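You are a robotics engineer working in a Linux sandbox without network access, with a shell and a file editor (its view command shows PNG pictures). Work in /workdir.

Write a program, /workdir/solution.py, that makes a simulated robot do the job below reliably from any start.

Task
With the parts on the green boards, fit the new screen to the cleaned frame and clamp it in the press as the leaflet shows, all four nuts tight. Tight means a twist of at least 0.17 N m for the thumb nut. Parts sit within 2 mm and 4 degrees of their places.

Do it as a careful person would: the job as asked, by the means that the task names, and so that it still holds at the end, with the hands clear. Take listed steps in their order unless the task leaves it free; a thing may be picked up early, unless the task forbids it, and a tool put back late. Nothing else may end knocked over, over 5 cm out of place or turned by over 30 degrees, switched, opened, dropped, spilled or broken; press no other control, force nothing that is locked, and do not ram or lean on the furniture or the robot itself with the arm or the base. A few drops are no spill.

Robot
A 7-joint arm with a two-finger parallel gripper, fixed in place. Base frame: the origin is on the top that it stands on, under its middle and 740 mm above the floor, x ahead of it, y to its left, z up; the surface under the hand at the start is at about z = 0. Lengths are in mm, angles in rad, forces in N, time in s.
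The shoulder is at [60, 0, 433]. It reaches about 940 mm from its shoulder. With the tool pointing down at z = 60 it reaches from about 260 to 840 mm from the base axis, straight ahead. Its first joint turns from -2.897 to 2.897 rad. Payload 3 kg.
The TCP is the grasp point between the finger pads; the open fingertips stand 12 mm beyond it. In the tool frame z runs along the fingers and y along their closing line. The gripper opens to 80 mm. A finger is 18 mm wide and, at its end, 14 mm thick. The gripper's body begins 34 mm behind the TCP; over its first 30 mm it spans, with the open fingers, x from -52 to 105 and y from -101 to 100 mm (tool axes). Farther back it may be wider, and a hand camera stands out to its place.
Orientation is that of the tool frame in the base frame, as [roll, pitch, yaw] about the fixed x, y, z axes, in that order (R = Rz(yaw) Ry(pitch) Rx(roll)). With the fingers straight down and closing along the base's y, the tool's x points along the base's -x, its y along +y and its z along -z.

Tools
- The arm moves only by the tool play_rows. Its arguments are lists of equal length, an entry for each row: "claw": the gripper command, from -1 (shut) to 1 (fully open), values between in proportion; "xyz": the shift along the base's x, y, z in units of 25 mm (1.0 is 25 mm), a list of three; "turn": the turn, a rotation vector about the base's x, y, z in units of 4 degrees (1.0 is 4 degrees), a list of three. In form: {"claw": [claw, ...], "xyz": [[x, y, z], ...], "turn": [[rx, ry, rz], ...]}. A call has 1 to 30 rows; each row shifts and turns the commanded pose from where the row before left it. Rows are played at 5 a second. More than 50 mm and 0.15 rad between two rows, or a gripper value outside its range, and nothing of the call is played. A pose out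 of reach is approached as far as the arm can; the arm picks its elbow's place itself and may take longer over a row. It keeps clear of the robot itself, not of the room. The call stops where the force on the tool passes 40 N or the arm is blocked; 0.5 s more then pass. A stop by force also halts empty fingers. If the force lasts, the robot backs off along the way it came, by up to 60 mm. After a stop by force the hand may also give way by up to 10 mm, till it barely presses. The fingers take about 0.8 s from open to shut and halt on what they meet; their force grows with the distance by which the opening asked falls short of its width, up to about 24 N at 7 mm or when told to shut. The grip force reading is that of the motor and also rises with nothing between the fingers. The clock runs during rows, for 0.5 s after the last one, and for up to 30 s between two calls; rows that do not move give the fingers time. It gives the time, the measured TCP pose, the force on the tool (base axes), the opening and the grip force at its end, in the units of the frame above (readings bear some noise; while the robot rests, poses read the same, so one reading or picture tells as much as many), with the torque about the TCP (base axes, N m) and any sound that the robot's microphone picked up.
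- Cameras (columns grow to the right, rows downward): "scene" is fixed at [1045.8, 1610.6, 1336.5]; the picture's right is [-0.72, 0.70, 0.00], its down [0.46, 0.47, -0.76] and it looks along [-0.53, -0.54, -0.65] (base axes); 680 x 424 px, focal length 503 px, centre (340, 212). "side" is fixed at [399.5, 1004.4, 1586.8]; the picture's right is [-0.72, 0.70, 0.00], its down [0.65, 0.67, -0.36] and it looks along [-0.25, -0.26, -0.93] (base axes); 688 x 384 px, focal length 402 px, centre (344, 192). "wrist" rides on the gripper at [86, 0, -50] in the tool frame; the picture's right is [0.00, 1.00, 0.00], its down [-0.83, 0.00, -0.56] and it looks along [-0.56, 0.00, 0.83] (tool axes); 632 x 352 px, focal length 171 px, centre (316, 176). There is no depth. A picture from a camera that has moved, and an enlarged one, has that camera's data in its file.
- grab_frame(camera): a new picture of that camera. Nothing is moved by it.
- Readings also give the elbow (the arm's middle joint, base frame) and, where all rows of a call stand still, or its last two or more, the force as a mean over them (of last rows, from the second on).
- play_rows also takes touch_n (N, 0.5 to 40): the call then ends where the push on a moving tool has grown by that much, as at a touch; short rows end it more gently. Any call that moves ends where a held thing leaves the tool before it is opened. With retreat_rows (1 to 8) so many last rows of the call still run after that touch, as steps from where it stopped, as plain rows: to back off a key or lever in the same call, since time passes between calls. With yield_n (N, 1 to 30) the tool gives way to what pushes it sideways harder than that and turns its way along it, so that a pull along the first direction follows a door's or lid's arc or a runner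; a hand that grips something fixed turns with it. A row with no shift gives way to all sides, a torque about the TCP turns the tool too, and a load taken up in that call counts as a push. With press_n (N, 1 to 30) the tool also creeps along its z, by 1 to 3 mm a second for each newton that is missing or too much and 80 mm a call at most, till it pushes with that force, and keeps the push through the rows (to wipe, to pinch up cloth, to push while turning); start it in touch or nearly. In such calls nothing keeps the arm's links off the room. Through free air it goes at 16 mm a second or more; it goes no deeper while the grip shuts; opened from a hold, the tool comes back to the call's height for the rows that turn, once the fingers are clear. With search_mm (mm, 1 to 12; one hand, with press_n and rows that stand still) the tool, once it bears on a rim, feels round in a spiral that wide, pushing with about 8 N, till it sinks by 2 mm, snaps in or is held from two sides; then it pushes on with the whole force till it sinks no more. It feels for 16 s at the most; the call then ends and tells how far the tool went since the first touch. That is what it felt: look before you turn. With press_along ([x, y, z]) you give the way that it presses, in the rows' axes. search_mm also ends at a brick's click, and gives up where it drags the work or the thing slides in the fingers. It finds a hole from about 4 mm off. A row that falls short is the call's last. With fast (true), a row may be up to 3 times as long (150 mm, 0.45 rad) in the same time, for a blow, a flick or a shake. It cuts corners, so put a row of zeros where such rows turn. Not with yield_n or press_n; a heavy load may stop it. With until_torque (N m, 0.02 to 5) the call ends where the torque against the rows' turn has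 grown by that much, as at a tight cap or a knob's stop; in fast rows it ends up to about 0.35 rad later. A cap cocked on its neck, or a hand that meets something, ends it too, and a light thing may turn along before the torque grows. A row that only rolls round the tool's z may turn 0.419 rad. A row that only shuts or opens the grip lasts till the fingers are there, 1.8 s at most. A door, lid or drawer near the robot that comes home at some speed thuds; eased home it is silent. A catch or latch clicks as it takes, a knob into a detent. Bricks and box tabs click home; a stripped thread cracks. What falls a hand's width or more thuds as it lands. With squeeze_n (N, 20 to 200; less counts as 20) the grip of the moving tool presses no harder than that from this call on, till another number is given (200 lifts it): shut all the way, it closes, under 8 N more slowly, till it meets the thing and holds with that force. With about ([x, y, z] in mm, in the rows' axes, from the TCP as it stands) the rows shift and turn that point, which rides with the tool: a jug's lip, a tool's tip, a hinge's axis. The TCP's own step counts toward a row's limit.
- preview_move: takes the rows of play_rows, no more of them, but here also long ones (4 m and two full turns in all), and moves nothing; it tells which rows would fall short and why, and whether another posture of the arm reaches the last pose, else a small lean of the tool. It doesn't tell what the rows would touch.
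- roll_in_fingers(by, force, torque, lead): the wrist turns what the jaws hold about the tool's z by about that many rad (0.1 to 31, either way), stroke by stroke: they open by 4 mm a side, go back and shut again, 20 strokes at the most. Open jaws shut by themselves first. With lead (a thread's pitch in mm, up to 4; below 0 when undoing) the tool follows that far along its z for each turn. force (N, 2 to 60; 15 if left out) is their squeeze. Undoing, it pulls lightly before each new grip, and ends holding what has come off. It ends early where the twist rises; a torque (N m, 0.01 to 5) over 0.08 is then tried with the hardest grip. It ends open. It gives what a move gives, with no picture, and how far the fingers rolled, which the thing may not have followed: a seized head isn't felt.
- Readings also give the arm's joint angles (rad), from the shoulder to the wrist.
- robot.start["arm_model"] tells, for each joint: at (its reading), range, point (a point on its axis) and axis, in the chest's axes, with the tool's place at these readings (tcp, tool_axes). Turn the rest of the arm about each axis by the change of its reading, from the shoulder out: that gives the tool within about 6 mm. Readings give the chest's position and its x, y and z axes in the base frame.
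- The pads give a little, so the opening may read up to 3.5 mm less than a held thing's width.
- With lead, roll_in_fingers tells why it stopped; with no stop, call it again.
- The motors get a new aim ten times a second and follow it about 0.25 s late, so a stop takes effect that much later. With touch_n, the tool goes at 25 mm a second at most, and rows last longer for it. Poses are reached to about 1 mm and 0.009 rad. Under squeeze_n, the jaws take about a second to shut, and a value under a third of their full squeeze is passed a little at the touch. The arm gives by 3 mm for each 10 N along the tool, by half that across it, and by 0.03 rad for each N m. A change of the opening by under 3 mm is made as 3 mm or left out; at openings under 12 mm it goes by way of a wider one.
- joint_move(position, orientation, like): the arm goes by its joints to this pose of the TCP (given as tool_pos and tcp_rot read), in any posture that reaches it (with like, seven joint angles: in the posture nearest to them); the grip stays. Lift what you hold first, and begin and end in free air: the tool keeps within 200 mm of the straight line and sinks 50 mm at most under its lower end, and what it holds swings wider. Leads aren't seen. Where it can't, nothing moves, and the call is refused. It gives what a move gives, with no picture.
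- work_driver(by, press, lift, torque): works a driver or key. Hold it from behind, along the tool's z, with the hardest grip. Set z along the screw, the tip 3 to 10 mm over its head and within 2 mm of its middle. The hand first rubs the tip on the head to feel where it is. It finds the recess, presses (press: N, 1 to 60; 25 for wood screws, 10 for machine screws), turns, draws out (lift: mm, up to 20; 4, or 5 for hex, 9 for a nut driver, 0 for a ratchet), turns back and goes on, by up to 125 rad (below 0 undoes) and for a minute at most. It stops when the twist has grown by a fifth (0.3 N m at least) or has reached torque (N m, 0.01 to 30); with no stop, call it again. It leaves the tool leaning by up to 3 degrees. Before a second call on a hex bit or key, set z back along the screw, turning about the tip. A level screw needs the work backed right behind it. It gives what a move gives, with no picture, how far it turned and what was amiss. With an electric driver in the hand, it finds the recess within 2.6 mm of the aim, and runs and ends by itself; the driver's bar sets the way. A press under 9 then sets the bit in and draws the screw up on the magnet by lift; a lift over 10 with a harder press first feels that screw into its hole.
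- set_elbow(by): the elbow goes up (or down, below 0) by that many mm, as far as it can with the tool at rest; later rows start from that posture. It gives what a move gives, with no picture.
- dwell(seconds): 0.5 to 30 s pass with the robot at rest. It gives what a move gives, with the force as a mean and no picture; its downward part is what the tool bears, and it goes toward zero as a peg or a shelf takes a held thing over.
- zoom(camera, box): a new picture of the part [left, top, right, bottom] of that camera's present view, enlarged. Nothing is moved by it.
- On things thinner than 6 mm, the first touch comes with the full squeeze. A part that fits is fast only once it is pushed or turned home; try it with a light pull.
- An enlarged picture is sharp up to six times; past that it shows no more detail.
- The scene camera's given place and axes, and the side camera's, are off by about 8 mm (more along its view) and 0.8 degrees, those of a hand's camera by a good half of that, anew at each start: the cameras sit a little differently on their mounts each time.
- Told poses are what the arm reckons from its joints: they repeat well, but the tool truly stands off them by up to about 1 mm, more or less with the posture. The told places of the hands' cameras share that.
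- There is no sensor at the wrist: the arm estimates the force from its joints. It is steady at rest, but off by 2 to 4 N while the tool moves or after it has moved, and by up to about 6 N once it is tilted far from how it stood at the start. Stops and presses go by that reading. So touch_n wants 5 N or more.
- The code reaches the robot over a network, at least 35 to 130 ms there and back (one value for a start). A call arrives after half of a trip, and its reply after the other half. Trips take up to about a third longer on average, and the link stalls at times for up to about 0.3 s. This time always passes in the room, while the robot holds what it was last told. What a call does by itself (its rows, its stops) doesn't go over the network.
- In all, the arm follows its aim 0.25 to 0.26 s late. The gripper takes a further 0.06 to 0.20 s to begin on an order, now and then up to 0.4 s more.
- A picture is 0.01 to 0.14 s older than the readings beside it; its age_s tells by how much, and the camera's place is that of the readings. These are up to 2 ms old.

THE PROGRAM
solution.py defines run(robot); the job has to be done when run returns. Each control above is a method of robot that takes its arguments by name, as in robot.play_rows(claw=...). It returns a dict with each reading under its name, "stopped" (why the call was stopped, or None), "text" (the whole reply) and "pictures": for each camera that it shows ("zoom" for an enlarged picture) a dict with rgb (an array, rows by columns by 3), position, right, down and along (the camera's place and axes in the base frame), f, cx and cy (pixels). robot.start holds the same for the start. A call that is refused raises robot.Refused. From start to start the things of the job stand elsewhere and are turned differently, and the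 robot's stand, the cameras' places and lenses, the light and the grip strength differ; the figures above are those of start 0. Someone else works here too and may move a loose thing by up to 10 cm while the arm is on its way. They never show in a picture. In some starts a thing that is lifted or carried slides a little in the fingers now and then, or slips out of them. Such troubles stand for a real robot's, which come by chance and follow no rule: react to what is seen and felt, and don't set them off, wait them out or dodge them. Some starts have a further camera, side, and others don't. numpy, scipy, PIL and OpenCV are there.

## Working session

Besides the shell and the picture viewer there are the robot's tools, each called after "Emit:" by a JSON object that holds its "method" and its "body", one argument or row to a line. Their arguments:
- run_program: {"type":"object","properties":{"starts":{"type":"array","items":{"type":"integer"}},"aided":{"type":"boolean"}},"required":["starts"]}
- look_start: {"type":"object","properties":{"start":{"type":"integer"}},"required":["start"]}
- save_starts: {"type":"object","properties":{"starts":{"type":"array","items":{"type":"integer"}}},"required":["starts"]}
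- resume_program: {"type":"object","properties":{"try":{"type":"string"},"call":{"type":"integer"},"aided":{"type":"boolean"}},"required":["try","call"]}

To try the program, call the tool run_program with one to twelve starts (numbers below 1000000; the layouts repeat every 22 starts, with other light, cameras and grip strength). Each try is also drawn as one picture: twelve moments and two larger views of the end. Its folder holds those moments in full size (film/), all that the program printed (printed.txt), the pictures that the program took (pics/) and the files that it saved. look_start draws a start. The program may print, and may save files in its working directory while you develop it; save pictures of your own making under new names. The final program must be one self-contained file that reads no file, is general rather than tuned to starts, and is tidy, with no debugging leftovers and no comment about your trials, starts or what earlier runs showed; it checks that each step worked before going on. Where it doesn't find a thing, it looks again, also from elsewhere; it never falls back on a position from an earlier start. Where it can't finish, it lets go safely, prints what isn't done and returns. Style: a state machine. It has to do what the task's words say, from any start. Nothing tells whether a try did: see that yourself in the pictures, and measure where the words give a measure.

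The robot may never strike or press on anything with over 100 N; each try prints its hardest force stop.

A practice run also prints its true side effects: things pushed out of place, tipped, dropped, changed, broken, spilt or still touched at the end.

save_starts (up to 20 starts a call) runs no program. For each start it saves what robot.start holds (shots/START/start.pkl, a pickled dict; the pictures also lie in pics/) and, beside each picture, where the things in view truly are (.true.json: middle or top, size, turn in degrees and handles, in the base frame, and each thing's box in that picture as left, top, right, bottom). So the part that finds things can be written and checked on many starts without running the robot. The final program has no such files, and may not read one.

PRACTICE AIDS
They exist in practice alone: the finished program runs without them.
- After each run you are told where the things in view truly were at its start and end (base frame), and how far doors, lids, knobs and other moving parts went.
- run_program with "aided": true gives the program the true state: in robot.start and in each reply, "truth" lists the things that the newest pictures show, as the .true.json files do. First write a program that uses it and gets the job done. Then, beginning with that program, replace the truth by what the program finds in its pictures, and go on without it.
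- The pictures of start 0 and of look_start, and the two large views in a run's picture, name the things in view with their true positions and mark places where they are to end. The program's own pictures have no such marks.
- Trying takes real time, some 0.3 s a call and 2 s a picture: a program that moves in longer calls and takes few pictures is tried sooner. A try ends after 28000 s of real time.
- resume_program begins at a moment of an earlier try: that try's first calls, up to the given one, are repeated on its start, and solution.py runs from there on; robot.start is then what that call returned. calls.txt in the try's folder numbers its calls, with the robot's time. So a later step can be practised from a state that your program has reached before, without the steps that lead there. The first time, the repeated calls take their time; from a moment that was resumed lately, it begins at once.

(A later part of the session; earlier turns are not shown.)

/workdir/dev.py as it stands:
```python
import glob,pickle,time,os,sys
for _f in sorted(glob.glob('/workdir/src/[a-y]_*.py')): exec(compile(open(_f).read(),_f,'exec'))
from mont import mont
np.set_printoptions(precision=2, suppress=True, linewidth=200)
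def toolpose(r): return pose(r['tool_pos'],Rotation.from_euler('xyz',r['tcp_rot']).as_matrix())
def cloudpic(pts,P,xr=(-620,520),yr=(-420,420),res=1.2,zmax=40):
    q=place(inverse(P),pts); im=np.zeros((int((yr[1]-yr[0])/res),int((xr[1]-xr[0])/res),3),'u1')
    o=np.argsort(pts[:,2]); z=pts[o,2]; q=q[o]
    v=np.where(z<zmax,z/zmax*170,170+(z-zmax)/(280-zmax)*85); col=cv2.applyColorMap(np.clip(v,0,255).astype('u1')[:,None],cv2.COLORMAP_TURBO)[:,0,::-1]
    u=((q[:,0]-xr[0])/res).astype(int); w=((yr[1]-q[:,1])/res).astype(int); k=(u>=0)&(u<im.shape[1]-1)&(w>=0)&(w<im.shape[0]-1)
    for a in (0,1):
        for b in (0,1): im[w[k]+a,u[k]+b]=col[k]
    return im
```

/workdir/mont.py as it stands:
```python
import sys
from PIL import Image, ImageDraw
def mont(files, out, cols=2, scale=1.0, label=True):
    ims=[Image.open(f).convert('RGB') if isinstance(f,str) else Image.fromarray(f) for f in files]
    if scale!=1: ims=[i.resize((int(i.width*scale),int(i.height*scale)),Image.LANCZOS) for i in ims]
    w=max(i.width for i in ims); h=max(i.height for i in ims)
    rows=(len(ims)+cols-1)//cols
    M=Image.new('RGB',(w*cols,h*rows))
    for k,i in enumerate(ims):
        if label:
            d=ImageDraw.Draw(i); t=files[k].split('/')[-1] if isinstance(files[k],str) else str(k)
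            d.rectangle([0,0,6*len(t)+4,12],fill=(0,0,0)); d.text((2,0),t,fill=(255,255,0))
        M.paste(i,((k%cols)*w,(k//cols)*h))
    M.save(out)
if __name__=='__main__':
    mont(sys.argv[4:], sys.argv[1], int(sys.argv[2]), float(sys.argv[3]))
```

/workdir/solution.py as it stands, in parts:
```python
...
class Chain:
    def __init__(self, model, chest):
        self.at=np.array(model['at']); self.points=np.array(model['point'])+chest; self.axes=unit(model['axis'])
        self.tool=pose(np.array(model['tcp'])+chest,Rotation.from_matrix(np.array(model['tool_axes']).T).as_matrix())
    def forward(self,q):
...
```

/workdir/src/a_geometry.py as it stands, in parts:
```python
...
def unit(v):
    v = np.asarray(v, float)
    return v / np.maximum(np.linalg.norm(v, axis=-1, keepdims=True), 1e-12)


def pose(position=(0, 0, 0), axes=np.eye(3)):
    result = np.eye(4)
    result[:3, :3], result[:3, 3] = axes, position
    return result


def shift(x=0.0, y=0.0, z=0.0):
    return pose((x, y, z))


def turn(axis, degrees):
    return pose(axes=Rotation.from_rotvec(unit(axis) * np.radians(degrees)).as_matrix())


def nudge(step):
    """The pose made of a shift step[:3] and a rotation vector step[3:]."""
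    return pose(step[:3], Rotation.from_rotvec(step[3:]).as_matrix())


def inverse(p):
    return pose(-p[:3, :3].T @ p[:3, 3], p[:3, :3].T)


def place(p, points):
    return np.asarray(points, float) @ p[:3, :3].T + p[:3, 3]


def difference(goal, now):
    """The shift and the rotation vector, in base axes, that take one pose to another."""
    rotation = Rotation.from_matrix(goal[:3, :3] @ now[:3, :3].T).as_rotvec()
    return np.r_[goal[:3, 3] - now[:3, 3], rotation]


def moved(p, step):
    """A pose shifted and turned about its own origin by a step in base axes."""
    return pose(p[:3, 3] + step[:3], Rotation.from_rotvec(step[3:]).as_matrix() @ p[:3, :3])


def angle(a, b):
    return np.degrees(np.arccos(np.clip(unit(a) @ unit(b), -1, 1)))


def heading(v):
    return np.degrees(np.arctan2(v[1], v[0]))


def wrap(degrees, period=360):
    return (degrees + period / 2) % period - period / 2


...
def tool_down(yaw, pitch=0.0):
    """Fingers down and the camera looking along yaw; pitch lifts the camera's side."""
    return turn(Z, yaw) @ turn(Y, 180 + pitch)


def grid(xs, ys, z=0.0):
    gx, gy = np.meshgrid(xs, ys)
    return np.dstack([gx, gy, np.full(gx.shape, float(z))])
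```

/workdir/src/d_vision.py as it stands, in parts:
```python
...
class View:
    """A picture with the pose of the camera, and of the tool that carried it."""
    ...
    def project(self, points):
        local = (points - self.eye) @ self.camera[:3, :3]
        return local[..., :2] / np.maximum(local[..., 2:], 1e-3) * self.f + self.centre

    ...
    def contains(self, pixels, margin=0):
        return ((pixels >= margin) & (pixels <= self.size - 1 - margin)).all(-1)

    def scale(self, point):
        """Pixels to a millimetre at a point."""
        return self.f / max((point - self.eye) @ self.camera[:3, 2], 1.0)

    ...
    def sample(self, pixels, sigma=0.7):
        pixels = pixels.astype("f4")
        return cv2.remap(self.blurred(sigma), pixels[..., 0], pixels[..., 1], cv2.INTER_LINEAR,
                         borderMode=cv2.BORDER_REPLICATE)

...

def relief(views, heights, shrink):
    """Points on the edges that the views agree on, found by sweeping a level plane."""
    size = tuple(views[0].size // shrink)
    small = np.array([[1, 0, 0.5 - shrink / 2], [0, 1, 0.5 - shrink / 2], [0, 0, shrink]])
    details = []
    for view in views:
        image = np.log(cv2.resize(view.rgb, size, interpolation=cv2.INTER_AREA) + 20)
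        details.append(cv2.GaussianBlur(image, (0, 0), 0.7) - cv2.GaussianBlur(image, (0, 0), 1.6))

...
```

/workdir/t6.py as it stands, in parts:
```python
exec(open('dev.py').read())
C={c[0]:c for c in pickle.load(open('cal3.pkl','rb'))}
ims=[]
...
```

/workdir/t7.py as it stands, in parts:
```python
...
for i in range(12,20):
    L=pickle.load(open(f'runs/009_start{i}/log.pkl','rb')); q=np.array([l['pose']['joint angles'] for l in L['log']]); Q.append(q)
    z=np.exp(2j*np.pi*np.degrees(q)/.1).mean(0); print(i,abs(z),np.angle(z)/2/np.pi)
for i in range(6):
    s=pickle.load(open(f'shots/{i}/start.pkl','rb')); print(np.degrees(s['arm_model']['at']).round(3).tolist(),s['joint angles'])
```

Emit:
{"method": "run_program", "body": {
  "starts": [0],
  "aided": true
}}

```text
start 0: the program ran to its end; ended at 23 s after 24 calls; force stops 0; side effects: none; picture: runs/011_start0/film.png
truly, at the start (base frame, mm): cleaned phone frame middle [680.0, 449.0, 17.0], turned -140.0 degrees; selfie camera middle [399.0, 128.0, 15.0], turned -135.0 degrees; earpiece middle [364.0, 93.0, 15.0], turned -135.0 degrees; replacement screen middle [730.0, 390.0, 14.0], turned -140.0 degrees; pressure pad middle [535.0, -5.0, 17.0], turned -45.0 degrees; press plate middle [802.0, 364.0, 29.0], turned -122.0 degrees; end stop middle [487.0, 237.0, 9.0], turned -176.0 degrees; end stop middle [451.0, -63.0, 13.0], turned 85.0 degrees; stop sleeve middle [528.0, 278.0, 8.0], turned -15.0 degrees; stop sleeve middle [609.0, 43.0, 8.0], turned 64.0 degrees; stop sleeve middle [478.0, 144.0, 8.0], turned -2.0 degrees; stop sleeve middle [615.0, 104.0, 8.0], turned -170.0 degrees; thumb nut middle [720.0, 110.0, 8.0], turned -21.0 degrees; thumb nut middle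 [772.0, 155.0, 8.0], turned -173.0 degrees; thumb nut middle [540.0, 346.0, 8.0], turned -110.0 degrees; thumb nut middle [437.0, 180.0, 12.0], turned -47.0 degrees
truly, at the end (base frame, mm): cleaned phone frame middle [680.0, 449.0, 17.0], turned -140.0 degrees; replacement screen middle [730.0, 390.0, 14.0], turned -140.0 degrees; pressure pad middle [535.0, -5.0, 17.0], turned -45.0 degrees; press plate middle [802.0, 364.0, 29.0], turned -122.0 degrees; end stop middle [487.0, 237.0, 9.0], turned -176.0 degrees; stop sleeve middle [528.0, 278.0, 8.0], turned -15.0 degrees; stop sleeve middle [609.0, 43.0, 8.0], turned 64.0 degrees; stop sleeve middle [478.0, 144.0, 8.0], turned -2.0 degrees; stop sleeve middle [615.0, 104.0, 8.0], turned -170.0 degrees; thumb nut middle [720.0, 110.0, 8.0], turned -21.0 degrees; thumb nut middle [772.0, 155.0, 8.0], turned -173.0 degrees; thumb nut middle [540.0, 346.0, 8.0], turned -110.0 degrees; thumb nut middle [437.0, 180.0, 12.0], turned -47.0 degrees; narrow green parts board middle [744.0, 373.0, 7.0], turned -140.0 degrees; wide green parts board middle [448.0, 9.0, 7.0], turned -135.0 degrees; leaflet middle [816.0, -2.0, 133.0], turned -135.0 degrees
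  0.15] dq [ 0 -1  0  3  1 -5 -1] 0.9 0.3 None
4 plan [-0.   -0.02  0.09  2.41 -1.48  0.24] got [-0.29 -0.14 -0.1   2.45 -3.54  0.15] dq [ 0 -1  0  1 -2 -2  2] 0.8 0.9 None
5 plan [-0.06 -0.03  0.19  0.06 -0.94  0.02] got [-0.39  0.06 -0.5   2.   -1.59  0.15] dq [ 1  1  0  2  1 -4  0] 0.9 0.4 None
after still rows [ 0.1   0.    0.2   0.45 -1.95  0.  ]
fk-told [ 0.23  0.26 -0.01  0.78  0.64  0.53]
0 plan [-0.07  0.04  0.03  0.13  0.57 -0.72] got [-0.38  0.35  0.3  -2.49  0.59 -1.37] dq [ 5 -1 -4  1  0  0  3] 0.8 0.3 None
1 plan [ 0.03  0.08 -0.03  0.04  1.04  0.66] got [-0.18  0.45  0.   -2.49  0.59 -1.37] dq [ 4 -1 -3  0  2  0  1] 0.9 0.8 None
2 plan [-0.02 -0.01 -0.12  1.03 -1.79  0.15] got [-0.18  0.15 -0.5  -2.49  0.59 -1.37] dq [ 2  1 -2 -1  0  3  2] 0.9 0.4 None
3 plan [-0.16 -0.02  0.12 -1.84  1.31 -0.62] got [-0.18  0.15  0.3  -2.49  0.59 -1.37] dq [-1  0  2  0 -3  0  3] 0.9 0.4 None
4 plan [-0.05 -0.03 -0.26  0.68 -0.66  0.64] got [-0.18  0.35  0.3  -2.49  0.59 -1.37] dq [ 4 -1 -4 -1  3  2  0] 0.8 0.4 None
5 plan [-0.03 -0.11  0.18  0.47 -2.13  0.02] got [-0.18  0.45 -0.3  -2.49  0.59 -1.37] dq [ 2  1 -1 -1  0  4  1] 0.9 0.4 None
after still rows [0.1 0.  0.1 0.  0.  0. ]
fk-told [ 0.23 -0.18  0.43  0.29 -0.57  0.12]
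0 plan [-0.11  0.   -0.1  -1.04  1.05  0.47] got [ 0.27  0.06  0.3  -2.56  0.08  4.29] dq [-1  0  1 -1 -4  2  2] 0.9 0.4 None
1 plan [ 0.05  0.08 -0.05  0.4  -1.44  0.37] got [ 0.17 -0.24 -0.1  -2.56  0.08  4.29] dq [-2  1  1 -1 -5  3  1] 0.9 0.3 None
2 plan [-0.09 -0.03 -0.09  0.03  1.31  0.69] got [ 0.27  0.06 -0.4  -3.32  0.74  2.3 ] dq [ 2  0 -1 -1 -2  0  1] 0.8 0.3 None
3 plan [ 0.01 -0.04 -0.01 -0.93  0.65 -0.24] got [ 0.27  0.06  0.4  -2.56  0.09  3.29] dq [-1  0  1 -1 -4  2  2] 0.9 0.3 None
4 plan [ 0.04  0.07  0.05  0.38 -1.45 -0.63] got [ 0.37 -0.14  0.   -4.08  1.38  3.3 ] dq [-2  1  1 -2 -4  3  1] 0.9 0.3 None
5 plan [ 0.11  0.06  0.01 -1.49  2.6  -0.32] got [ 0.27 -0.34 -0.2  -3.32  0.74  2.3 ] dq [ 2  0 -1  0 -3  0  0] 0.8 0.8 None
after still rows [ 0.    0.1   0.1   1.52 -1.29  2.  ]
t: 23.2
tool_pos: [560.2, 228.8, 96.4]
tcp_rot: [-3.14, -0.001, -2.274]
ft_force: [2.1, -1.6, 0.1]
mean force: [2.19, -1.59, 0.11]
ft_torque: [0.17, 0.29, 0.12]
opening: 80.0
finger_force: 0.1
joint angles: [0.258, 0.649, 0.143, 2.15, -0.257, 0.36, -0.255]
elbow: [304.9, 77.0, 635.0]
joints allow a turn about the tool's z of: [3.142, -4.014]
chest position: [-0.0, -0.0, 433.1]
chest axes: [[1.0, 0.0, 0.0], [0.0, 1.0, 0.0], [0.0, 0.0, 1.0]]
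```

```bash
cd /workdir && cat > src/b_models.py <<'E'


# ----------------------------------------------------------------------------------------------
# Models. A thing is told by samples of its edges, samples of its skin, and boxes that hide.
# ----------------------------------------------------------------------------------------------

POINT, TANGENT, FACE_A, FACE_B, OUTWARD = (slice(i, i + 3) for i in range(0, 15, 3))
ROUNDED, CONTRAST = 15, 16
NORMAL, COLOUR = slice(3, 6), 6


class Model:
    def __init__(self, edges=(), skin=(), boxes=()):
        self.edges = np.reshape(edges, (-1, 17)).astype(float)
        self.skin = np.reshape(skin, (-1, 7)).astype(float)
        self.boxes = list(boxes)

    def __add__(self, other):
        return Model(np.vstack([self.edges, other.edges]), np.vstack([self.skin, other.skin]),
                     self.boxes + other.boxes)

    def at(self, p):
        result = Model(self.edges, self.skin, [(p @ middle, half) for middle, half in self.boxes])
        for rows, directions in ((result.edges, (TANGENT, FACE_A, FACE_B, OUTWARD)), (result.skin, (NORMAL,))):
            rows[:, POINT] = place(p, rows[:, POINT])
            for part in directions:
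                rows[:, part] = rows[:, part] @ p[:3, :3].T
        return result

    def seen_from(self, eye, boxes=()):
        """The edges and the skin that face an eye and that no box hides."""
        sight = eye - self.edges[:, POINT]
        a, b = ((sight * self.edges[:, face]).sum(1) > 0 for face in (FACE_A, FACE_B))
        edges = self.edges[np.where(self.edges[:, ROUNDED] > 0, a != b, a | b)]
        facing = (unit(eye - self.skin[:, POINT]) * self.skin[:, NORMAL]).sum(1) > 0.25
        skin = self.skin[facing & (self.skin[:, COLOUR] >= 0)]
        return [rows[~hidden(rows[:, POINT], eye, self.boxes + list(boxes))] for rows in (edges, skin)]


def box(low, high):
    low, high = np.minimum(low, high), np.maximum(low, high)
    return pose((low + high) / 2), (high - low) / 2


def hidden(points, eye, boxes):
    result = np.zeros(len(points), bool)
    for middle, half in boxes:
        start = place(inverse(middle), points)
        way = place(inverse(middle), eye) - start + 1e-9
        near, far = (-half - start) / way, (half - start) / way
        enters, leaves = np.minimum(near, far).max(1), np.maximum(near, far).min(1)
        result |= (enters < leaves) & (leaves > 0) & (enters < 1)
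    return result


def distance_to(points, boxes):
    """How far points are from the nearest box; below zero inside one."""
    result = np.full(len(points), np.inf)
    for middle, half in boxes:
        beyond = abs(place(inverse(middle), points)) - half
        gap = np.linalg.norm(np.maximum(beyond, 0), axis=1) + np.minimum(beyond.max(1), 0)
        result = np.minimum(result, gap)
    return result


def rectangle(length, width, radius=0.0, centre=(0, 0)):
    """A counter-clockwise outline."""
    points = []
    for quarter, (sx, sy) in enumerate(((1, 1), (-1, 1), (-1, -1), (1, -1))):
        arc = np.radians(90 * quarter + (np.linspace(0, 90, 7) if radius else np.zeros(1)))
        corner = np.array([sx * (length / 2 - radius), sy * (width / 2 - radius)])
        points.append(corner + radius * np.c_[np.cos(arc), np.sin(arc)])
    return np.vstack(points) + centre


def circle(diameter, centre=(0, 0)):
    arc = np.radians(np.arange(0, 360, 7.5))
    return diameter / 2 * np.c_[np.cos(arc), np.sin(arc)] + centre


def edge_model(points, tangents, face_a, face_b, outward, rounded=0, contrast=0):
    rows = np.empty((len(points), 17))
    rows[:, POINT], rows[:, TANGENT], rows[:, OUTWARD] = points, tangents, outward
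    rows[:, FACE_A], rows[:, FACE_B] = face_a, face_b
    rows[:, ROUNDED], rows[:, CONTRAST] = rounded, contrast
    return Model(edges=rows)


def skin_model(points, normals, colour):
    rows = np.empty((len(points), 7))
    rows[:, POINT], rows[:, NORMAL], rows[:, COLOUR] = points, normals, colour
    return Model(skin=rows)


def along(outline, z, step, closed=True):
    """Evenly spaced points of an outline, with their tangents and outward normals."""
    outline = np.asarray(outline, float)
    sides = (np.roll(outline, -1, 0) - outline)[:None if closed else -1]
    ends = np.cumsum(np.linalg.norm(sides, axis=1))
    count = max(int(round(ends[-1] / step)), 12 if closed else 2)
    at = (np.arange(count) + 0.5) * ends[-1] / count
    index = np.searchsorted(ends, at)
    tangents = np.c_[unit(sides)[index], np.zeros(count)]
    flat = outline[index] + sides[index] - tangents[:, :2] * (ends[index] - at)[:, None]
    return np.c_[flat, np.full(count, z)], tangents, np.cross(tangents, Z)


def mark(outline, z, step, contrast=0, facing=Z, closed=True):
    """An outline drawn on a face; contrast is 1 where it is brighter inside, -1 where darker."""
    points, tangents, outward = along(outline, z, step, closed)
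    return edge_model(points, tangents, facing, facing, outward, 0, contrast)


def patch(outline, z, step, colour=-1, facing=Z, holes=()):
    """The skin of a level face."""
    def inside(shape, point):
        return cv2.pointPolygonTest(np.float32(shape), tuple(point[:2]), False) > 0

    low, high = np.min(outline, 0), np.max(outline, 0)
    counts = np.maximum(np.round((high - low) / step), 2)
    points = grid(*(a + (np.arange(n) + 0.5) * (b - a) / n for a, b, n in zip(low, high, counts)), z)
    points = [p for p in points.reshape(-1, 3) if inside(outline, p) and not any(inside(h, p) for h in holes)]
    return skin_model(np.reshape(points, (-1, 3)), facing, colour)


def wall(outline, bottom, top, step, colour=-1):
    """The skin of upright sides."""
    count = max(int(round((top - bottom) / step)), 1)
    rings = (along(outline, bottom + (i + 0.5) * (top - bottom) / count, step) for i in range(count))
    return sum((skin_model(points, outward, colour) for points, _, outward in rings), Model())


def prism(outline, bottom, top, step, contrast=0):
    """The edges of an upright convex prism. Edges of rounded sides show only in outline."""
    model = Model()
    for z, facing in ((top, Z), (bottom, -Z)):
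        points, tangents, outward = along(outline, z, step)
        model += edge_model(points, tangents, facing, outward, outward + facing, 0, contrast)
    after = np.cross(np.c_[unit(np.roll(outline, -1, 0) - outline), np.zeros(len(outline))], Z)
    before = np.roll(after, 1, 0)
    rounded = (after * before).sum(1) > 0.8
    count = int((top - bottom) / step)
    for i in range(count):
        points = np.c_[outline, np.full(len(outline), bottom + (i + 0.5) * (top - bottom) / count)]
        model += edge_model(points, Z, before, after, before + after, rounded, contrast)
    return model
E
cat > src/e_fitting.py <<'E'


def match_edges(view, edges, reach):
    """Looks across each edge sample, reach mm either way, for an edge in the picture.

    Gives the samples that are in the picture, the normals of the planes through the eye that
    hold the edges found, and how clear those edges are (0 to 1).
    """
    pixels = view.project(edges[:, POINT])
    inside = view.contains(pixels, 4)
    edges, pixels = edges[inside], pixels[inside]
    points = edges[:, POINT]
    if not len(points):
        return points, points, np.zeros(0)
    tangent = unit(view.project(points + 0.01 * edges[:, TANGENT]) - pixels)
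    normal = tangent[:, ::-1] * (1, -1)
    outward = view.project(points + 0.01 * edges[:, OUTWARD]) - pixels
    normal *= np.where((outward * normal).sum(1) < 0, -1, 1)[:, None]
    span = max(reach * view.scale(points.mean(0)), 1.5)
    step = max(span / 10, 0.5)
    offsets = step * np.arange(-round(span / step) - 2, round(span / step) + 3)
    line = pixels[:, None] + offsets[:, None] * normal[:, None]
    left, middle, right = (view.sample(line + 2 * k * step * tangent[:, None], 0.8 * step) for k in (-1, 0, 1))
    profile = (left + middle + right) / 3
    slope = profile[:, :-2] - profile[:, 2:]
    contrast = edges[:, CONTRAST, None]
    strength = np.where(contrast == 0, np.sqrt((slope ** 2).mean(2)), contrast * slope.mean(2))
    peak = (strength[:, 1:-1] >= strength[:, :-2]) & (strength[:, 1:-1] >= strength[:, 2:])
    liking = np.sqrt(np.maximum(strength[:, 1:-1], 0)) * peak * (1 - 0.6 * (offsets[2:-2] / span) ** 2)
    rows, best = np.arange(len(points)), liking.argmax(1)
    before, top, after = (strength[rows, best + i] for i in range(3))
    found = offsets[best + 2] + step * np.clip(0.5 * (before - after) / np.minimum(before - 2 * top + after, -1e-6), -1, 1)
    askew = np.sqrt(((left - right)[rows, best + 2] ** 2).mean(1)) / 2
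    noise = 1.0 + 0.012 * profile[rows, best + 2].mean(1) + askew
    clarity = peak[rows, best] * np.maximum(top, 0) ** 2 / (top ** 2 + noise ** 2)
    depth = -((pixels - view.centre) * normal).sum(1) - found
    return points, unit(np.c_[normal, depth / view.f]) @ view.camera[:3, :3].T, clarity


def edge_equations(view, model, reach, boxes=()):
    """The model's edge samples, their planes, their distances from those, and weights."""
    points, planes, clarity = match_edges(view, model.seen_from(view.eye, boxes)[0], reach)
    errors = ((points - view.eye) * planes).sum(1)
    tolerance = max(reach / 2, 0.8 / view.scale(points.mean(0))) if len(points) else 1.0
    return points, planes, errors, clarity / (1 + (errors / tolerance) ** 2) ** 2


def lever(points, planes, about):
    """How the distances from the planes change with a step of the points about a place."""
    return np.c_[planes, np.cross(points - about, planes)]


def fit(model, start, views, reaches, leeway=(30, 30, 30, 1, 1, 1), boxes=()):
    """Fits a model to pictures. Leeway is how far, in mm and rad, it is likely to be from start.

    Gives the pose and the share of its edges that the pictures bear out.
    """
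    where, spring = start, np.diag(1 / np.array(leeway, float) ** 2)
    for reach in reaches:
        matrix, pull, weights = np.zeros((6, 6)), np.zeros(6), []
        placed = model.at(where)
        for view in views:
            points, planes, errors, weight = edge_equations(view, placed, reach, boxes)
            change = lever(points, planes, where[:3, 3])
            matrix += change.T @ (change * weight[:, None]) / reach ** 2
            pull -= change.T @ (weight * errors) / reach ** 2
            weights.extend(weight)
        damping = np.diag([0.1, 0.1, 0.1, 10, 10, 10])
        where = moved(where, np.linalg.solve(matrix + spring + damping, pull + spring @ difference(start, where)))
    return where, np.sum(weights) / max(len(weights), 10)


def feature_maps(view, points, step, colours):
    """Edge directions and colours of a picture, at a level grid of points."""
    pixels = view.project(points)
    image = view.sample(pixels, 0.5 * step * view.scale(points.mean((0, 1))))
    shade = np.log(image + 20)
    slope = (cv2.Sobel(shade, -1, 1, 0) + 1j * cv2.Sobel(shade, -1, 0, 1)) / 8
    either, signed = (slope ** 2).mean(2), slope.mean(2)
    either, signed = either / (abs(either) + 0.03 ** 2), signed / (abs(signed) + 0.03)
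    maps = [either.real, either.imag, signed.real, signed.imag] + [likeness(image, c) for c in colours]
    inside = view.contains(pixels)
    return [cv2.GaussianBlur(np.float32(m * inside), (0, 0), 0.7) for m in maps]


def search(model, views, frame, turns, spans, step, count=4):
    """The best poses of a model, with their scores, among the given turns and all shifts of up
    to spans along the axes of a frame whose z points to the cameras' side."""
    colours = np.unique(model.skin[model.skin[:, COLOUR] >= 0, COLOUR])
    nx, ny, nz = (int(np.ceil(span / step)) for span in spans)
    rim = int(1.3 * np.linalg.norm(model.edges[:, POINT], axis=1).max() / step) + 2
    cells = [step * np.arange(-n - rim, n + rim + 1) for n in (nx, ny)]
    heights = step * np.arange(-nz, nz + 1)
    windows = []
    for view in views:
        maps = np.array([feature_maps(view, place(frame, grid(*cells, z)), step, colours) for z in heights])
        windows.append(np.lib.stride_tricks.sliding_window_view(maps, (2 * ny + 1, 2 * nx + 1), (2, 3)))
    results = []
    for turned in turns:
        placed, total = model.at(turned), 0
        for view, window in zip(views, windows):
            eye = place(inverse(frame), view.eye)

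            def flat(points):
                return (eye + (points - eye) * eye[2] / (eye[2] - points[:, 2:]))[:, :2] / step

            edges, skin = (rows[::len(rows) // 70 + 1] for rows in placed.seen_from(eye))
            spots = flat(edges[:, POINT])
            normal = unit(flat(edges[:, POINT] + 0.01 * edges[:, TANGENT]) - spots) @ (-1j, 1)
            normal *= np.sign((((flat(edges[:, POINT] + 0.01 * edges[:, OUTWARD]) - spots) @ (1, 1j)) / normal).real)
            signed = edges[:, CONTRAST] != 0
            wanted = np.where(signed, -edges[:, CONTRAST] * normal, normal ** 2) / max(len(edges), 1)
            channels = np.r_[2 * signed, 2 * signed + 1, 4 + np.searchsorted(colours, skin[:, COLOUR])]
            weights = np.r_[wanted.real, wanted.imag, np.full(len(skin), 0.5 / max(len(skin), 1))]
            columns, rows = np.clip(np.round(np.r_[spots, spots, flat(skin[:, POINT])]), -rim, rim).astype(int).T + rim
            total = total + np.einsum("s,hsyx->hyx", np.float32(weights), window[:, channels, rows, columns])
        k, j, i = np.unravel_index(total.argmax(), total.shape)
        results.append((total.max() / len(views), frame @ shift((i - nx) * step, (j - ny) * step, heights[k]) @ turned))
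    best = []
    for score, where in sorted(results, key=lambda result: -result[0]):
        apart = (difference(where, other) for _, other in best)
        if len(best) < count and all(np.linalg.norm(d[:3]) > 4 * step or np.linalg.norm(d[3:]) > 0.35 for d in apart):
            best.append((score, where))
    return best
E
cat >> dev.py <<'E'
def draw(view,model,scale=2,boxes=(),im=None,col=(255,0,0)):
    if im is None: im=cv2.resize(np.clip(view.rgb,0,255).astype('u1'),None,fx=scale,fy=scale,interpolation=cv2.INTER_CUBIC)
    for u in view.project(model.seen_from(view.eye,boxes)[0][:,POINT]):
        if abs(u).max()<5000: cv2.circle(im,tuple(int(round(x)) for x in ((u+.5)*scale-.5)*16),12,col,-1,cv2.LINE_AA,4)
    return im
def planeview(view,F,xr,yr,res,step=5,gamma=1):
    xs=np.arange(xr[0],xr[1],res); ys=np.arange(yr[1],yr[0],-res)
    uv=view.project(place(F,grid(xs,ys))).astype('f4')
    im=np.clip(cv2.remap(view.rgb,uv[...,0],uv[...,1],cv2.INTER_CUBIC),0,255); im=(255*(im/255.)**gamma).astype('u1'); ov=im.copy()
    if not step: return im
    for x in np.arange(np.ceil(xr[0]/step)*step,xr[1],step):
        u=int(round((x-xr[0])/res)); cv2.line(ov,(u,0),(u,im.shape[0]),(255,0,255),1); cv2.putText(im,f'{x:g}',(u+2,10),0,.4,(255,0,0))
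    for y in np.arange(np.ceil(yr[0]/step)*step,yr[1],step):
        v=int(round((yr[1]-y)/res)); cv2.line(ov,(0,v),(im.shape[1],v),(255,0,255),1); cv2.putText(im,f'{y:g}',(2,v-2),0,.4,(255,0,0))
    return cv2.addWeighted(im,.8,ov,.2,0)
E
cat > t8.py <<'E'
exec(open('dev.py').read())
from scipy.optimize import least_squares
C={c[0]:c for c in pickle.load(open('cal3.pkl','rb'))}
def seg(a,b,out,contrast,n=12):
    a,b=np.array(a,float),np.array(b,float); t=(np.arange(n)+.5)/n
    return edge_model(a+t[:,None]*(b-a),unit(b-a),X,X,out,0,contrast)
def finger(d):
    x,y1,y2,zt,zb,x2,y3,x3,zr=d
    return (seg((x,y1,zb+1),(x,y1,zt-1),Y,-1)+seg((x2,y2,zb+1),(x2,y2,zt-1),Y,0)+seg((x,1.5,zt),(x,y1-1,zt),Z,-1)
      +seg((x2,y2+.7,zb-1.1),(x3,y3,-20),Y,0)+seg((-x,1.5,zr),(-x,7,zr),-Z,-1))
def hand(d,o): return finger(d).at(shift(0,o/2))+finger(d).at(np.diag([1,-1,1,1.])@shift(0,o/2))
d=np.array([9,9.5,14.5,8.5,-6.5,9,23.5,9,-6.5]); S=[]
for i in C:
    L=pickle.load(open(f'runs/009_start{i}/log.pkl','rb')); S.append((C[i][2],[(l['pic'],l['pose']['opening']) for l in L['log'] if l.get('tag')=='finger']))
Ms=[s[0] for s in S]
for reach in (1.5,1,.7,.5,.4,.3):
    obs=[]
    for k,(mo,ps) in enumerate(S):
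        for p,o in ps:
            v=View(p,Ms[k]); E=hand(d,o).edges; ins=np.flatnonzero(v.contains(v.project(E[:,POINT]),4)); pts,pl,cl=match_edges(v,E,reach); obs.append((k,o,ins,pl@Ms[k][:3,:3],cl))
    def res(x):
        dd=d+x[:9]; M=[moved(m,x[9+6*k:15+6*k]) for k,m in enumerate(Ms)]; H={o:hand(dd,o).edges[:,POINT] for o in set(o[1] for o in obs)}
        return np.concatenate([(place(inverse(M[k]),H[o][ins])*pl).sum(1)*cl for k,o,ins,pl,cl in obs]+[difference(m,s[0])*np.r_[.1,.1,.1,50,50,50] for m,s in zip(M,S)]+[x[:9]*.01])
    f=least_squares(res,np.zeros(9+48),loss='soft_l1',f_scale=reach/6,max_nfev=8); d=d+f.x[:9]; Ms=[moved(m,f.x[9+6*k:15+6*k]) for k,m in enumerate(Ms)]
    print(d,np.median(abs(f.fun)))
for m,s in zip(Ms,S): print(difference(m,s[0])*[1,1,1,1e3,1e3,1e3],m[:3,3])
mont([draw(View(p,Ms[k]),hand(d,o),1.4) for k in (0,6) for p,o in S[k][1][:2]],'v/a.png',2)
E
python3 t8.py
```

```text
[ 8.99  9.48 14.48  8.49 -6.49  9.   23.51  9.01 -6.5 ] 0.13536458932695516
[ 8.4   9.39 14.28  9.19 -4.04  8.29 23.51  9.66 -6.28] 0.04119443408252983
[ 8.47  9.39 14.29  9.15 -4.08  8.34 23.5   9.74 -6.27] 0.0406207237794116
[ 8.44  9.39 14.29  9.15 -4.05  8.31 23.5   9.69 -6.29] 0.03993224446163352
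[ 8.49  9.39 14.29  9.16 -4.03  8.37 23.51  9.73 -6.23] 0.038484969037399175
[ 8.49  9.39 14.29  9.17 -4.02  8.36 23.51  9.73 -6.22] 0.03769184863059182
[-0.89  0.03  0.61  0.06  0.95 -0.07] [ 89.24   1.82 -57.07]
[-0.45  0.02 -0.02  0.19 -0.48 -0.07] [ 81.37   3.6  -49.99]
[-0.71 -0.09 -0.05 -1.28  2.63  2.33] [ 87.23  -8.14 -56.79]
[-1.08  0.11  0.6  -0.07  1.05  0.41] [ 89.62   0.84 -53.76]
[-0.38  0.06 -0.52 -0.79 -0.29  2.2 ] [ 87.31   1.57 -52.51]
[-0.74 -0.05 -0.16 -2.23 -0.15  2.63] [ 80.22   2.3  -48.23]
[-1.05  0.32  0.07 -0.06  3.13  1.52] [ 91.97   3.19 -60.24]
[-0.76  0.33 -0.06 -0.5   0.1   2.66] [ 82.15  -1.84 -49.83]
```

View /workdir/v/a.png

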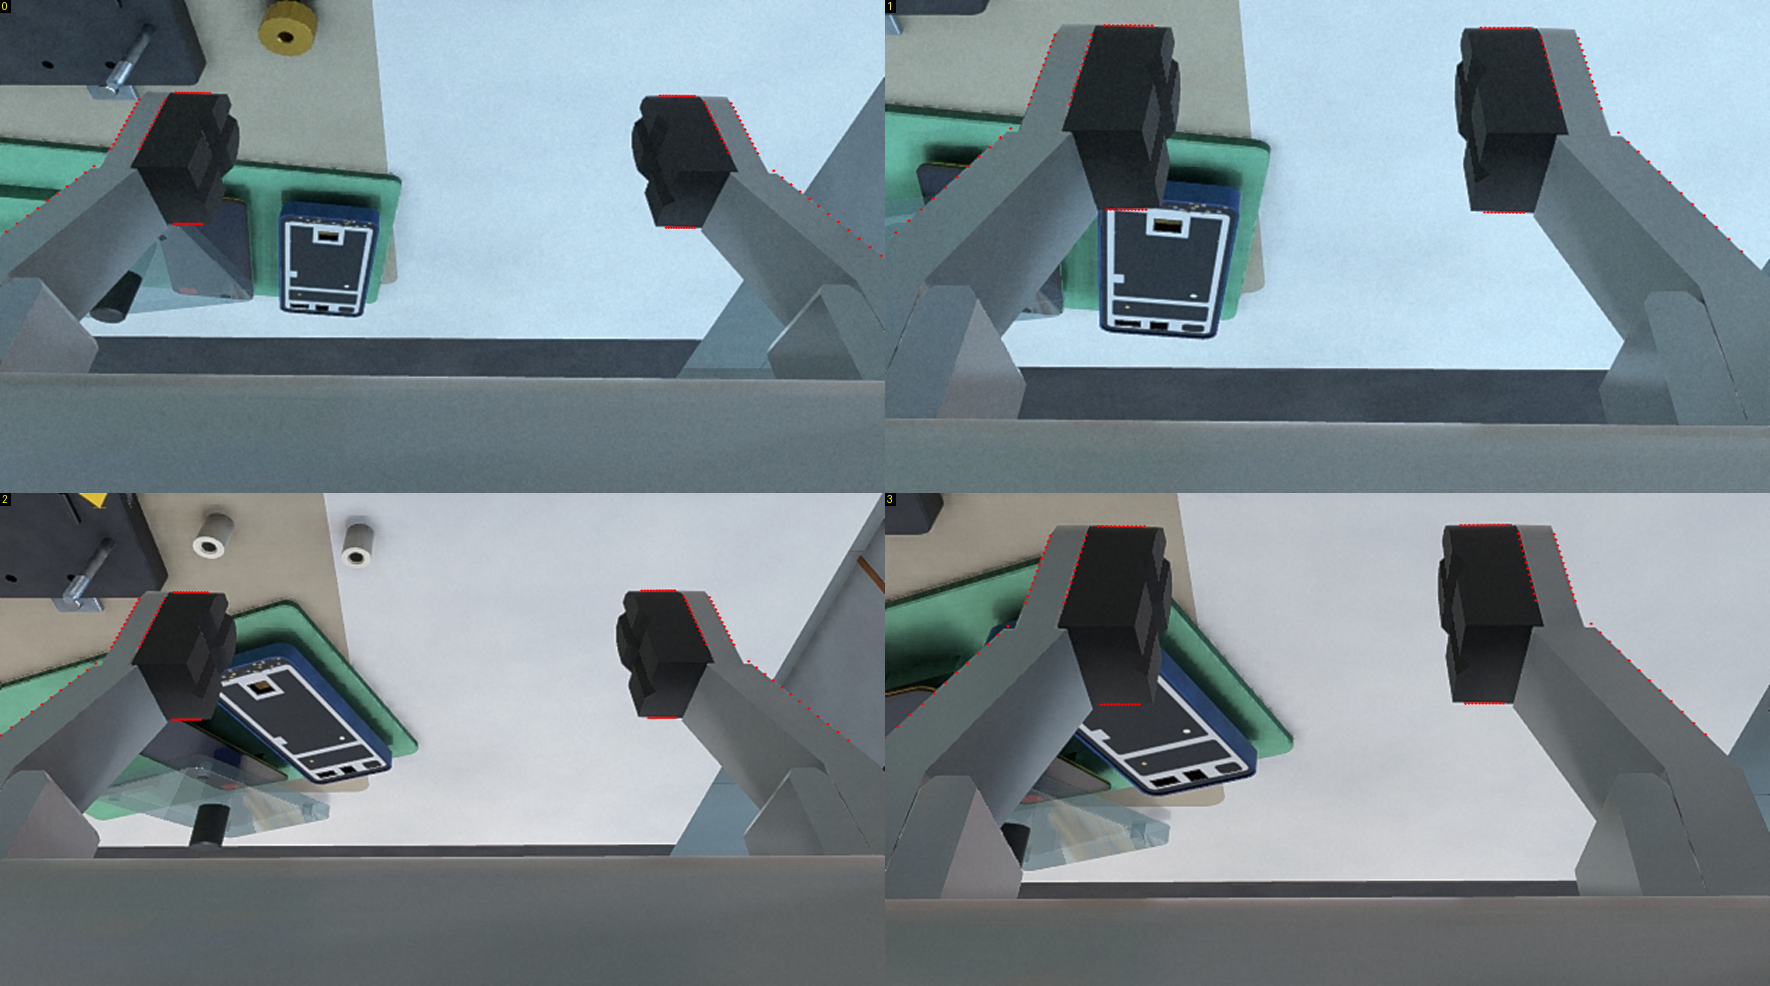

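```bash
cd /workdir && cat > src/c_things.py <<'E'


# ----------------------------------------------------------------------------------------------
# The things of the job. The press's frame lies on its top, with x along the arrow.
# ----------------------------------------------------------------------------------------------

DARK, PALE, YELLOW, ORANGE, RED, GREEN, BLUE = range(7)


def corners(x, y):
    return [(x, y), (-x, y), (-x, -y), (x, -y)]


STUDS, STUD_HEIGHT = corners(52.2, 41.1), 33.0
PRESS_OUTLINE = rectangle(184.8, 108.6, 6)


def press_model():
    arrow = np.array([(0, -3), (8, -3), (8, -7.5), (18.5, 0), (8, 7.5), (8, 3), (0, 3)]) + (12.95, 44.2)
    model = mark(PRESS_OUTLINE, -1.06, 5, -1) + mark(arrow, 0, 2, 1) + patch(arrow, 0, 2, YELLOW)
    model += patch(rectangle(170, 70), 0, 12, DARK)
    for hole, stud in zip(corners(76.85, 15.05), STUDS):
        model += mark(circle(5.1, hole), 0, 2, -1) + mark(circle(4.1, stud), STUD_HEIGHT, 2)
    return model


PRESS = press_model()
E
cat > src/f_hand.py <<'E'


# ----------------------------------------------------------------------------------------------
# The robot's own shape and reach.
# ----------------------------------------------------------------------------------------------

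TIP = 12.0
HAND_BOXES = [box((-32, -101, -110), (32, 101, -34)), box((-53, -35, -90), (-32, 35, -44)),
              box((32, -30, -100), (97, 30, -48)), box((97, -30, -100), (112, 30, -60)),
              box((-62, -62, -300), (62, 62, -110))]


def finger_boxes(opening, tip=TIP):
    steps = ((9, 0, 14.4, -6.5, tip), (10, 4, 20, -14, -6.5), (11, 8, 26, -34, -14))
    return [box((-x, side * (opening / 2 + inner), back), (x, side * (opening / 2 + outer), front))
            for x, inner, outer, back, front in steps for side in (1, -1)]


def finger_model(opening):
    """The edges of the fingers that the wrist camera sees, in the tool's frame."""
    lines = (((9.0, 9.39, -5.5), (9.0, 9.39, 8.2), Y, -1), ((8.87, 14.29, -5.5), (8.87, 14.29, 8.2), Y, 0),
             ((9.0, 1.5, 9.17), (9.0, 8.4, 9.17), Z, -1), ((-8.0, 1.5, -6.22), (-8.0, 7.0, -6.22), -Z, -1),
             ((9.2, 17.0, -8.63), (10.24, 23.51, -20.0), Y, 0))
    model = Model()
    for start, end, outward, contrast in lines:
        model += edge_model(np.linspace(start, end, 12), unit(np.subtract(end, start)), X, X, outward, 0, contrast)
    model += skin_model(np.linspace((9, 3, -4), (9, 7, 7), 8), X, DARK)
    model = model.at(shift(y=opening / 2))
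    return model + model.at(np.diag([1.0, -1, 1, 1]))


class Chain:
    """The arm's kinematics, for telling what is in easy reach."""

    def __init__(self, start):
        model, chest = start["arm_model"], np.array(start["chest position"])
        self.at, self.axes = np.array(model["at"]), unit(model["axis"])
        self.points = np.array(model["point"]) + chest
        self.low, self.high = np.transpose(model["range"])
        self.tool = pose(model["tcp"] + chest, Rotation.from_matrix(np.transpose(model["tool_axes"])).as_matrix())
        self.shoulder = self.points[0]

    def forward(self, joints):
        """The tool's pose and how it moves with each joint."""
        link, points, axes = np.eye(4), [], []
        rotations = Rotation.from_rotvec(self.axes * (joints - self.at)[:, None]).as_matrix()
        for rotation, point, axis in zip(rotations, self.points, self.axes):
            points.append(place(link, point))
            axes.append(link[:3, :3] @ axis)
            link = link @ pose(point - rotation @ point, rotation)
        tool = link @ self.tool
        return tool, np.c_[np.cross(axes, tool[:3, 3] - points), axes].T

    def polar(self, tool):
        """A tool pose as bearing, radius, height, the wrist's twist, and lean (three numbers)."""
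        away = tool[:3, 3] - self.shoulder
        lean = unit(np.cross(-Z, tool[:3, 2])) * np.radians(angle(-Z, tool[:3, 2]))
        yaw = heading(Rotation.from_rotvec(-lean).apply(-tool[:3, 0]))
        return np.r_[heading(away), np.hypot(*away[:2]), tool[2, 3], wrap(yaw - heading(away) - 45) + 45, lean]

    def unpolar(self, values):
        bearing, radius, height, twist = values[:4]
        position = self.shoulder * (1, 1, 0) + place(turn(Z, bearing), (radius, 0, height))
        return nudge(np.r_[position, values[4:]]) @ tool_down(bearing + twist)

    def solve(self, goal):
        """Joint angles with the elbow up that hold the tool at a pose, well inside their ranges."""
        bearing, _, _, twist = np.radians(self.polar(goal)[:4])
        joints = np.array([bearing, 0.5, 0, 2.0, 0, 0.7, -twist])
        weights = np.array([1, 1, 1, 300, 300, 300])
        low, high = self.low + (0.1, 0.1, 0.1, 0.55, 0.1, 0.1, 0.2), self.high - (0.1, 0.1, 0.1, 0.03, 0.1, 0.1, 0.2)
        for _ in range(25):
            tool, change = self.forward(joints)
            error, change = difference(goal, tool) * weights, change * weights[:, None]
            if np.linalg.norm(error) < 0.5:
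                return joints
            step = np.linalg.solve(change.T @ change + np.diag([50, 50, 3000, 50, 50, 50, 50]), change.T @ error)
            joints = np.clip(joints + step * min(1, 0.5 / abs(step).max()), low, high)
        return None
E
python3 - <<'E'
s=open('/workdir/src/d_vision.py').read()
s=s.replace('''def relief(''','''def likeness(image, colour):
    """How well, from 0 to 1, the pixels of a white-balanced picture pass for a colour."""
    def above(values, low, high):
        return np.clip((values - low) / (high - low), 0, 1)

    hue, saturation, value = np.moveaxis(cv2.cvtColor(np.float32(image), cv2.COLOR_RGB2HSV), -1, 0)
    if colour == DARK:
        return above(value, 120, 80)
    if colour == PALE:
        return above(value, 70, 110) * above(saturation, 0.25, 0.15)
    middle, width = {YELLOW: (46, 10), ORANGE: (24, 9), RED: (0, 10), GREEN: (145, 22), BLUE: (210, 15)}[colour]
    vivid = above(saturation, 0.15, 0.25) if colour == GREEN else above(saturation, 0.3, 0.45)
    return above(abs(wrap(hue - middle)), width + 6, width) * vivid * above(value, 25, 45)


def white_of(picture):
    """The gains that turn the bench's white into a grey of 200."""
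    pixels = picture["rgb"].reshape(-1, 3).astype(float)
    light = pixels.min(1)
    low, high = np.percentile(light, (85, 97))
    return np.median(pixels[(light >= low) & (light <= high)], 0) / 200


def relief(''')
open('/workdir/src/d_vision.py','w').write(s)
E
cat > t9.py <<'E'
exec(open('dev.py').read())
ALL=pickle.load(open('truth_all.pkl','rb')); ims=[]
def campose(p): return pose(p['position'],Rotation.from_matrix(np.c_[p['right'],p['down'],p['along']]).as_matrix())
C={c[0]:c for c in pickle.load(open('cal3.pkl','rb'))}
for i in range(20):
    s=pickle.load(open(f'shots/{i}/start.pkl','rb')); p=s['pictures']['wrist']; T=toolpose(s); mo=inverse(T)@campose(p); w=white_of(p); t=time.time()
    v=View(p,mo,white=w); F=pose((9,0,0),np.c_[Y,Z,X]); M=finger_model(80).at(inverse(F)@shift(0,0,0))
    b=search(M,[v],F,[np.eye(4)],(14,18,18),1.0,1); W,sc=fit(finger_model(80),b[0][1]@inverse(F),[v],(2,1.5,1,.7,.5),(30,30,30,.01,.01,.01))
    mo=inverse(W)@mo; t1=time.time()-t
    v=View(p,T@mo,white=w); c=T[:3,3]*[1,1,0]+[0,0,12]
    b=search(PRESS,[v],pose(c),[turn(Z,a) for a in range(0,360,5)],(450,450,0),5.0,3)
    r=[fit(PRESS,x[1],[v],(10,6,4,3,2),(30,30,3,.01,.01,1)) for x in b]
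    pad=[t for t in ALL[i] if 'pad' in t['name']][0]; yaw=round(pad['yaw']/45)*45; P0=pose(np.array(pad['centre'])*[1,1,0])@turn(Z,yaw+90)@shift(180,88,12)
    print(i,w,round(sc,2),(mo[:3,3]-C[i][2][:3,3]) if i in C else '',[(round(x[0],2),round(y[1],2),place(inverse(P0),y[0][:3,3]).round().tolist(),round(wrap(heading(y[0][:3,0])-yaw-90))) for x,y in zip(b,r)],round(t1,1),round(time.time()-t,1))
    ims.append(draw(v,PRESS.at(r[0][0]),1))
mont(ims,'v/a.png',4,.75)
E
python3 t9.py | sed 's/np.float32//g'
```

```text
0 [0.95 1.05 1.14] 0.66  [((0.92), np.float64(0.53), [0.0, 0.0, -0.0], 0), ((0.74), np.float64(0.49), [0.0, 1.0, 0.0], 180), ((0.61), np.float64(0.16), [480.0, -9.0, 0.0], 168)] 0.5 0.8
1 [0.71 0.79 0.86] 0.78  [((0.78), np.float64(0.24), [0.0, -6.0, 0.0], -4), ((0.66), np.float64(0.16), [-19.0, -0.0, 2.0], 177), ((0.62), np.float64(0.27), [-96.0, -280.0, -0.0], 91)] 0.4 0.8
2 [0.85 0.89 0.93] 0.74  [((0.87), np.float64(0.82), [5.0, -2.0, -1.0], 0), ((0.69), np.float64(0.75), [5.0, -2.0, -1.0], -180), ((0.59), np.float64(0.11), [-314.0, -472.0, 0.0], 80)] 0.5 0.8
3 [1.02 1.07 1.1 ] 0.73  [((0.56), np.float64(0.11), [12.0, -666.0, -1.0], 119), ((0.54), np.float64(0.11), [18.0, -664.0, 0.0], -66), ((0.53), np.float64(0.11), [-546.0, -665.0, -0.0], 61)] 0.5 1.0
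4 [0.91 0.97 1.01] 0.8  [((0.68), np.float64(0.5), [-6.0, -2.0, 3.0], 0), ((0.6), np.float64(0.46), [-7.0, -3.0, 4.0], -180), ((0.58), np.float64(0.22), [-110.0, -379.0, 0.0], 123)] 0.4 0.7
5 [0.86 0.93 1.02] 0.71  [((0.76), np.float64(0.19), [2.0, 5.0, 0.0], -3), ((0.64), np.float64(0.27), [3.0, 9.0, -1.0], -179), ((0.62), np.float64(0.14), [58.0, -26.0, 1.0], -86)] 0.4 0.7
6 [0.93 1.02 1.14] 0.78  [((0.86), np.float64(0.4), [-3.0, 2.0, 1.0], -2), ((0.72), np.float64(0.36), [-2.0, 4.0, 1.0], 180), ((0.67), np.float64(0.14), [13.0, -8.0, -1.0], 20)] 0.4 0.7
7 [1.16 1.2  1.25] 0.78  [((0.88), np.float64(0.55), [0.0, 2.0, 2.0], 0), ((0.72), np.float64(0.51), [0.0, 2.0, 2.0], -180), ((0.59), np.float64(0.12), [-11.0, 11.0, 1.0], -22)] 0.4 0.7
8 [1.   1.06 1.12] 0.74  [((0.61), np.float64(0.71), [0.0, -1.0, 0.0], 0), ((0.53), np.float64(0.65), [0.0, -1.0, 0.0], 180), ((0.42), np.float64(0.14), [233.0, 24.0, -0.0], 34)] 0.5 0.8
9 [0.94 1.01 1.06] 0.6  [((0.91), np.float64(0.48), [-0.0, 1.0, 1.0], 0), ((0.74), np.float64(0.44), [-0.0, 1.0, 2.0], 180), ((0.62), np.float64(0.09), [14.0, -7.0, -0.0], 25)] 0.4 0.8
10 [1.01 1.1  1.16] 0.61  [((0.91), np.float64(0.41), [-4.0, -3.0, -1.0], 0), ((0.76), np.float64(0.3), [-4.0, 5.0, -1.0], 180), ((0.68), np.float64(0.15), [11.0, -7.0, -0.0], 25)] 0.4 0.8
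11 [0.98 1.09 1.12] 0.77  [((0.74), np.float64(0.53), [-5.0, -2.0, 1.0], 0), ((0.67), np.float64(0.12), [-5.0, -35.0, 1.0], -155), ((0.63), np.float64(0.32), [-12.0, -2.0, 0.0], 180)] 0.4 0.8
12 [1.04 1.2  1.26] 0.79 [-0.47 -0.42  0.22] [((0.78), np.float64(0.66), [-1.0, 1.0, 1.0], 0), ((0.67), np.float64(0.54), [-2.0, 1.0, 1.0], -180), ((0.61), np.float64(0.11), [271.0, -281.0, -0.0], -22)] 0.5 0.8
13 [0.92 0.95 0.98] 0.82 [ 0.08 -0.36 -0.33] [((0.64), np.float64(0.15), [-521.0, -503.0, -0.0], 66), ((0.64), np.float64(0.13), [41.0, -533.0, -1.0], 117), ((0.63), np.float64(0.19), [-533.0, -533.0, -2.0], -115)] 0.4 0.7
14 [0.97 1.04 1.07] 0.8 [-0.13 -0.61  0.2 ] [((0.86), np.float64(0.45), [-1.0, -11.0, 3.0], 0), ((0.72), np.float64(0.39), [-1.0, -7.0, 4.0], -180), ((0.67), np.float64(0.14), [10.0, -20.0, 1.0], 21)] 0.4 0.7
15 [0.66 0.7  0.77] 0.66 [-0.41  0.64  0.59] [((0.71), np.float64(0.44), [-4.0, -2.0, -2.0], -1), ((0.69), np.float64(0.34), [-4.0, 0.0, -1.0], 178), ((0.59), np.float64(0.26), [468.0, 305.0, 1.0], -90)] 0.4 0.8
16 [0.81 0.93 0.99] 0.72 [ 0.35 -1.44 -0.25] [((0.59), np.float64(0.16), [-469.0, -468.0, 1.0], 83), ((0.59), np.float64(0.11), [56.0, -521.0, 1.0], 116), ((0.58), np.float64(0.18), [57.0, -515.0, 0.0], -68)] 0.5 0.8
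17 [1.04 1.12 1.2 ] 0.78 [-0.42 -0.72 -0.74] [((0.9), np.float64(0.5), [6.0, 9.0, -2.0], 0), ((0.76), np.float64(0.38), [6.0, 16.0, -2.0], -180), ((0.65), np.float64(0.13), [-6.0, 21.0, -0.0], -23)] 0.4 0.8
18 [0.81 0.82 0.85] 0.77 [-0.19  0.21  0.43] [((0.87), np.float64(0.55), [8.0, -22.0, 1.0], 0), ((0.72), np.float64(0.37), [7.0, -14.0, 1.0], 180), ((0.62), np.float64(0.07), [401.0, 171.0, 1.0], 150)] 0.5 0.8
19 [0.83 0.94 1.01] 0.63 [-0.46  1.03 -0.47] [((0.64), np.float64(0.3), [-244.0, 764.0, 1.0], 0), ((0.63), np.float64(0.26), [-244.0, 764.0, 1.0], -180), ((0.61), np.float64(0.33), [-113.0, 764.0, 0.0], 0)] 0.5 0.8
```

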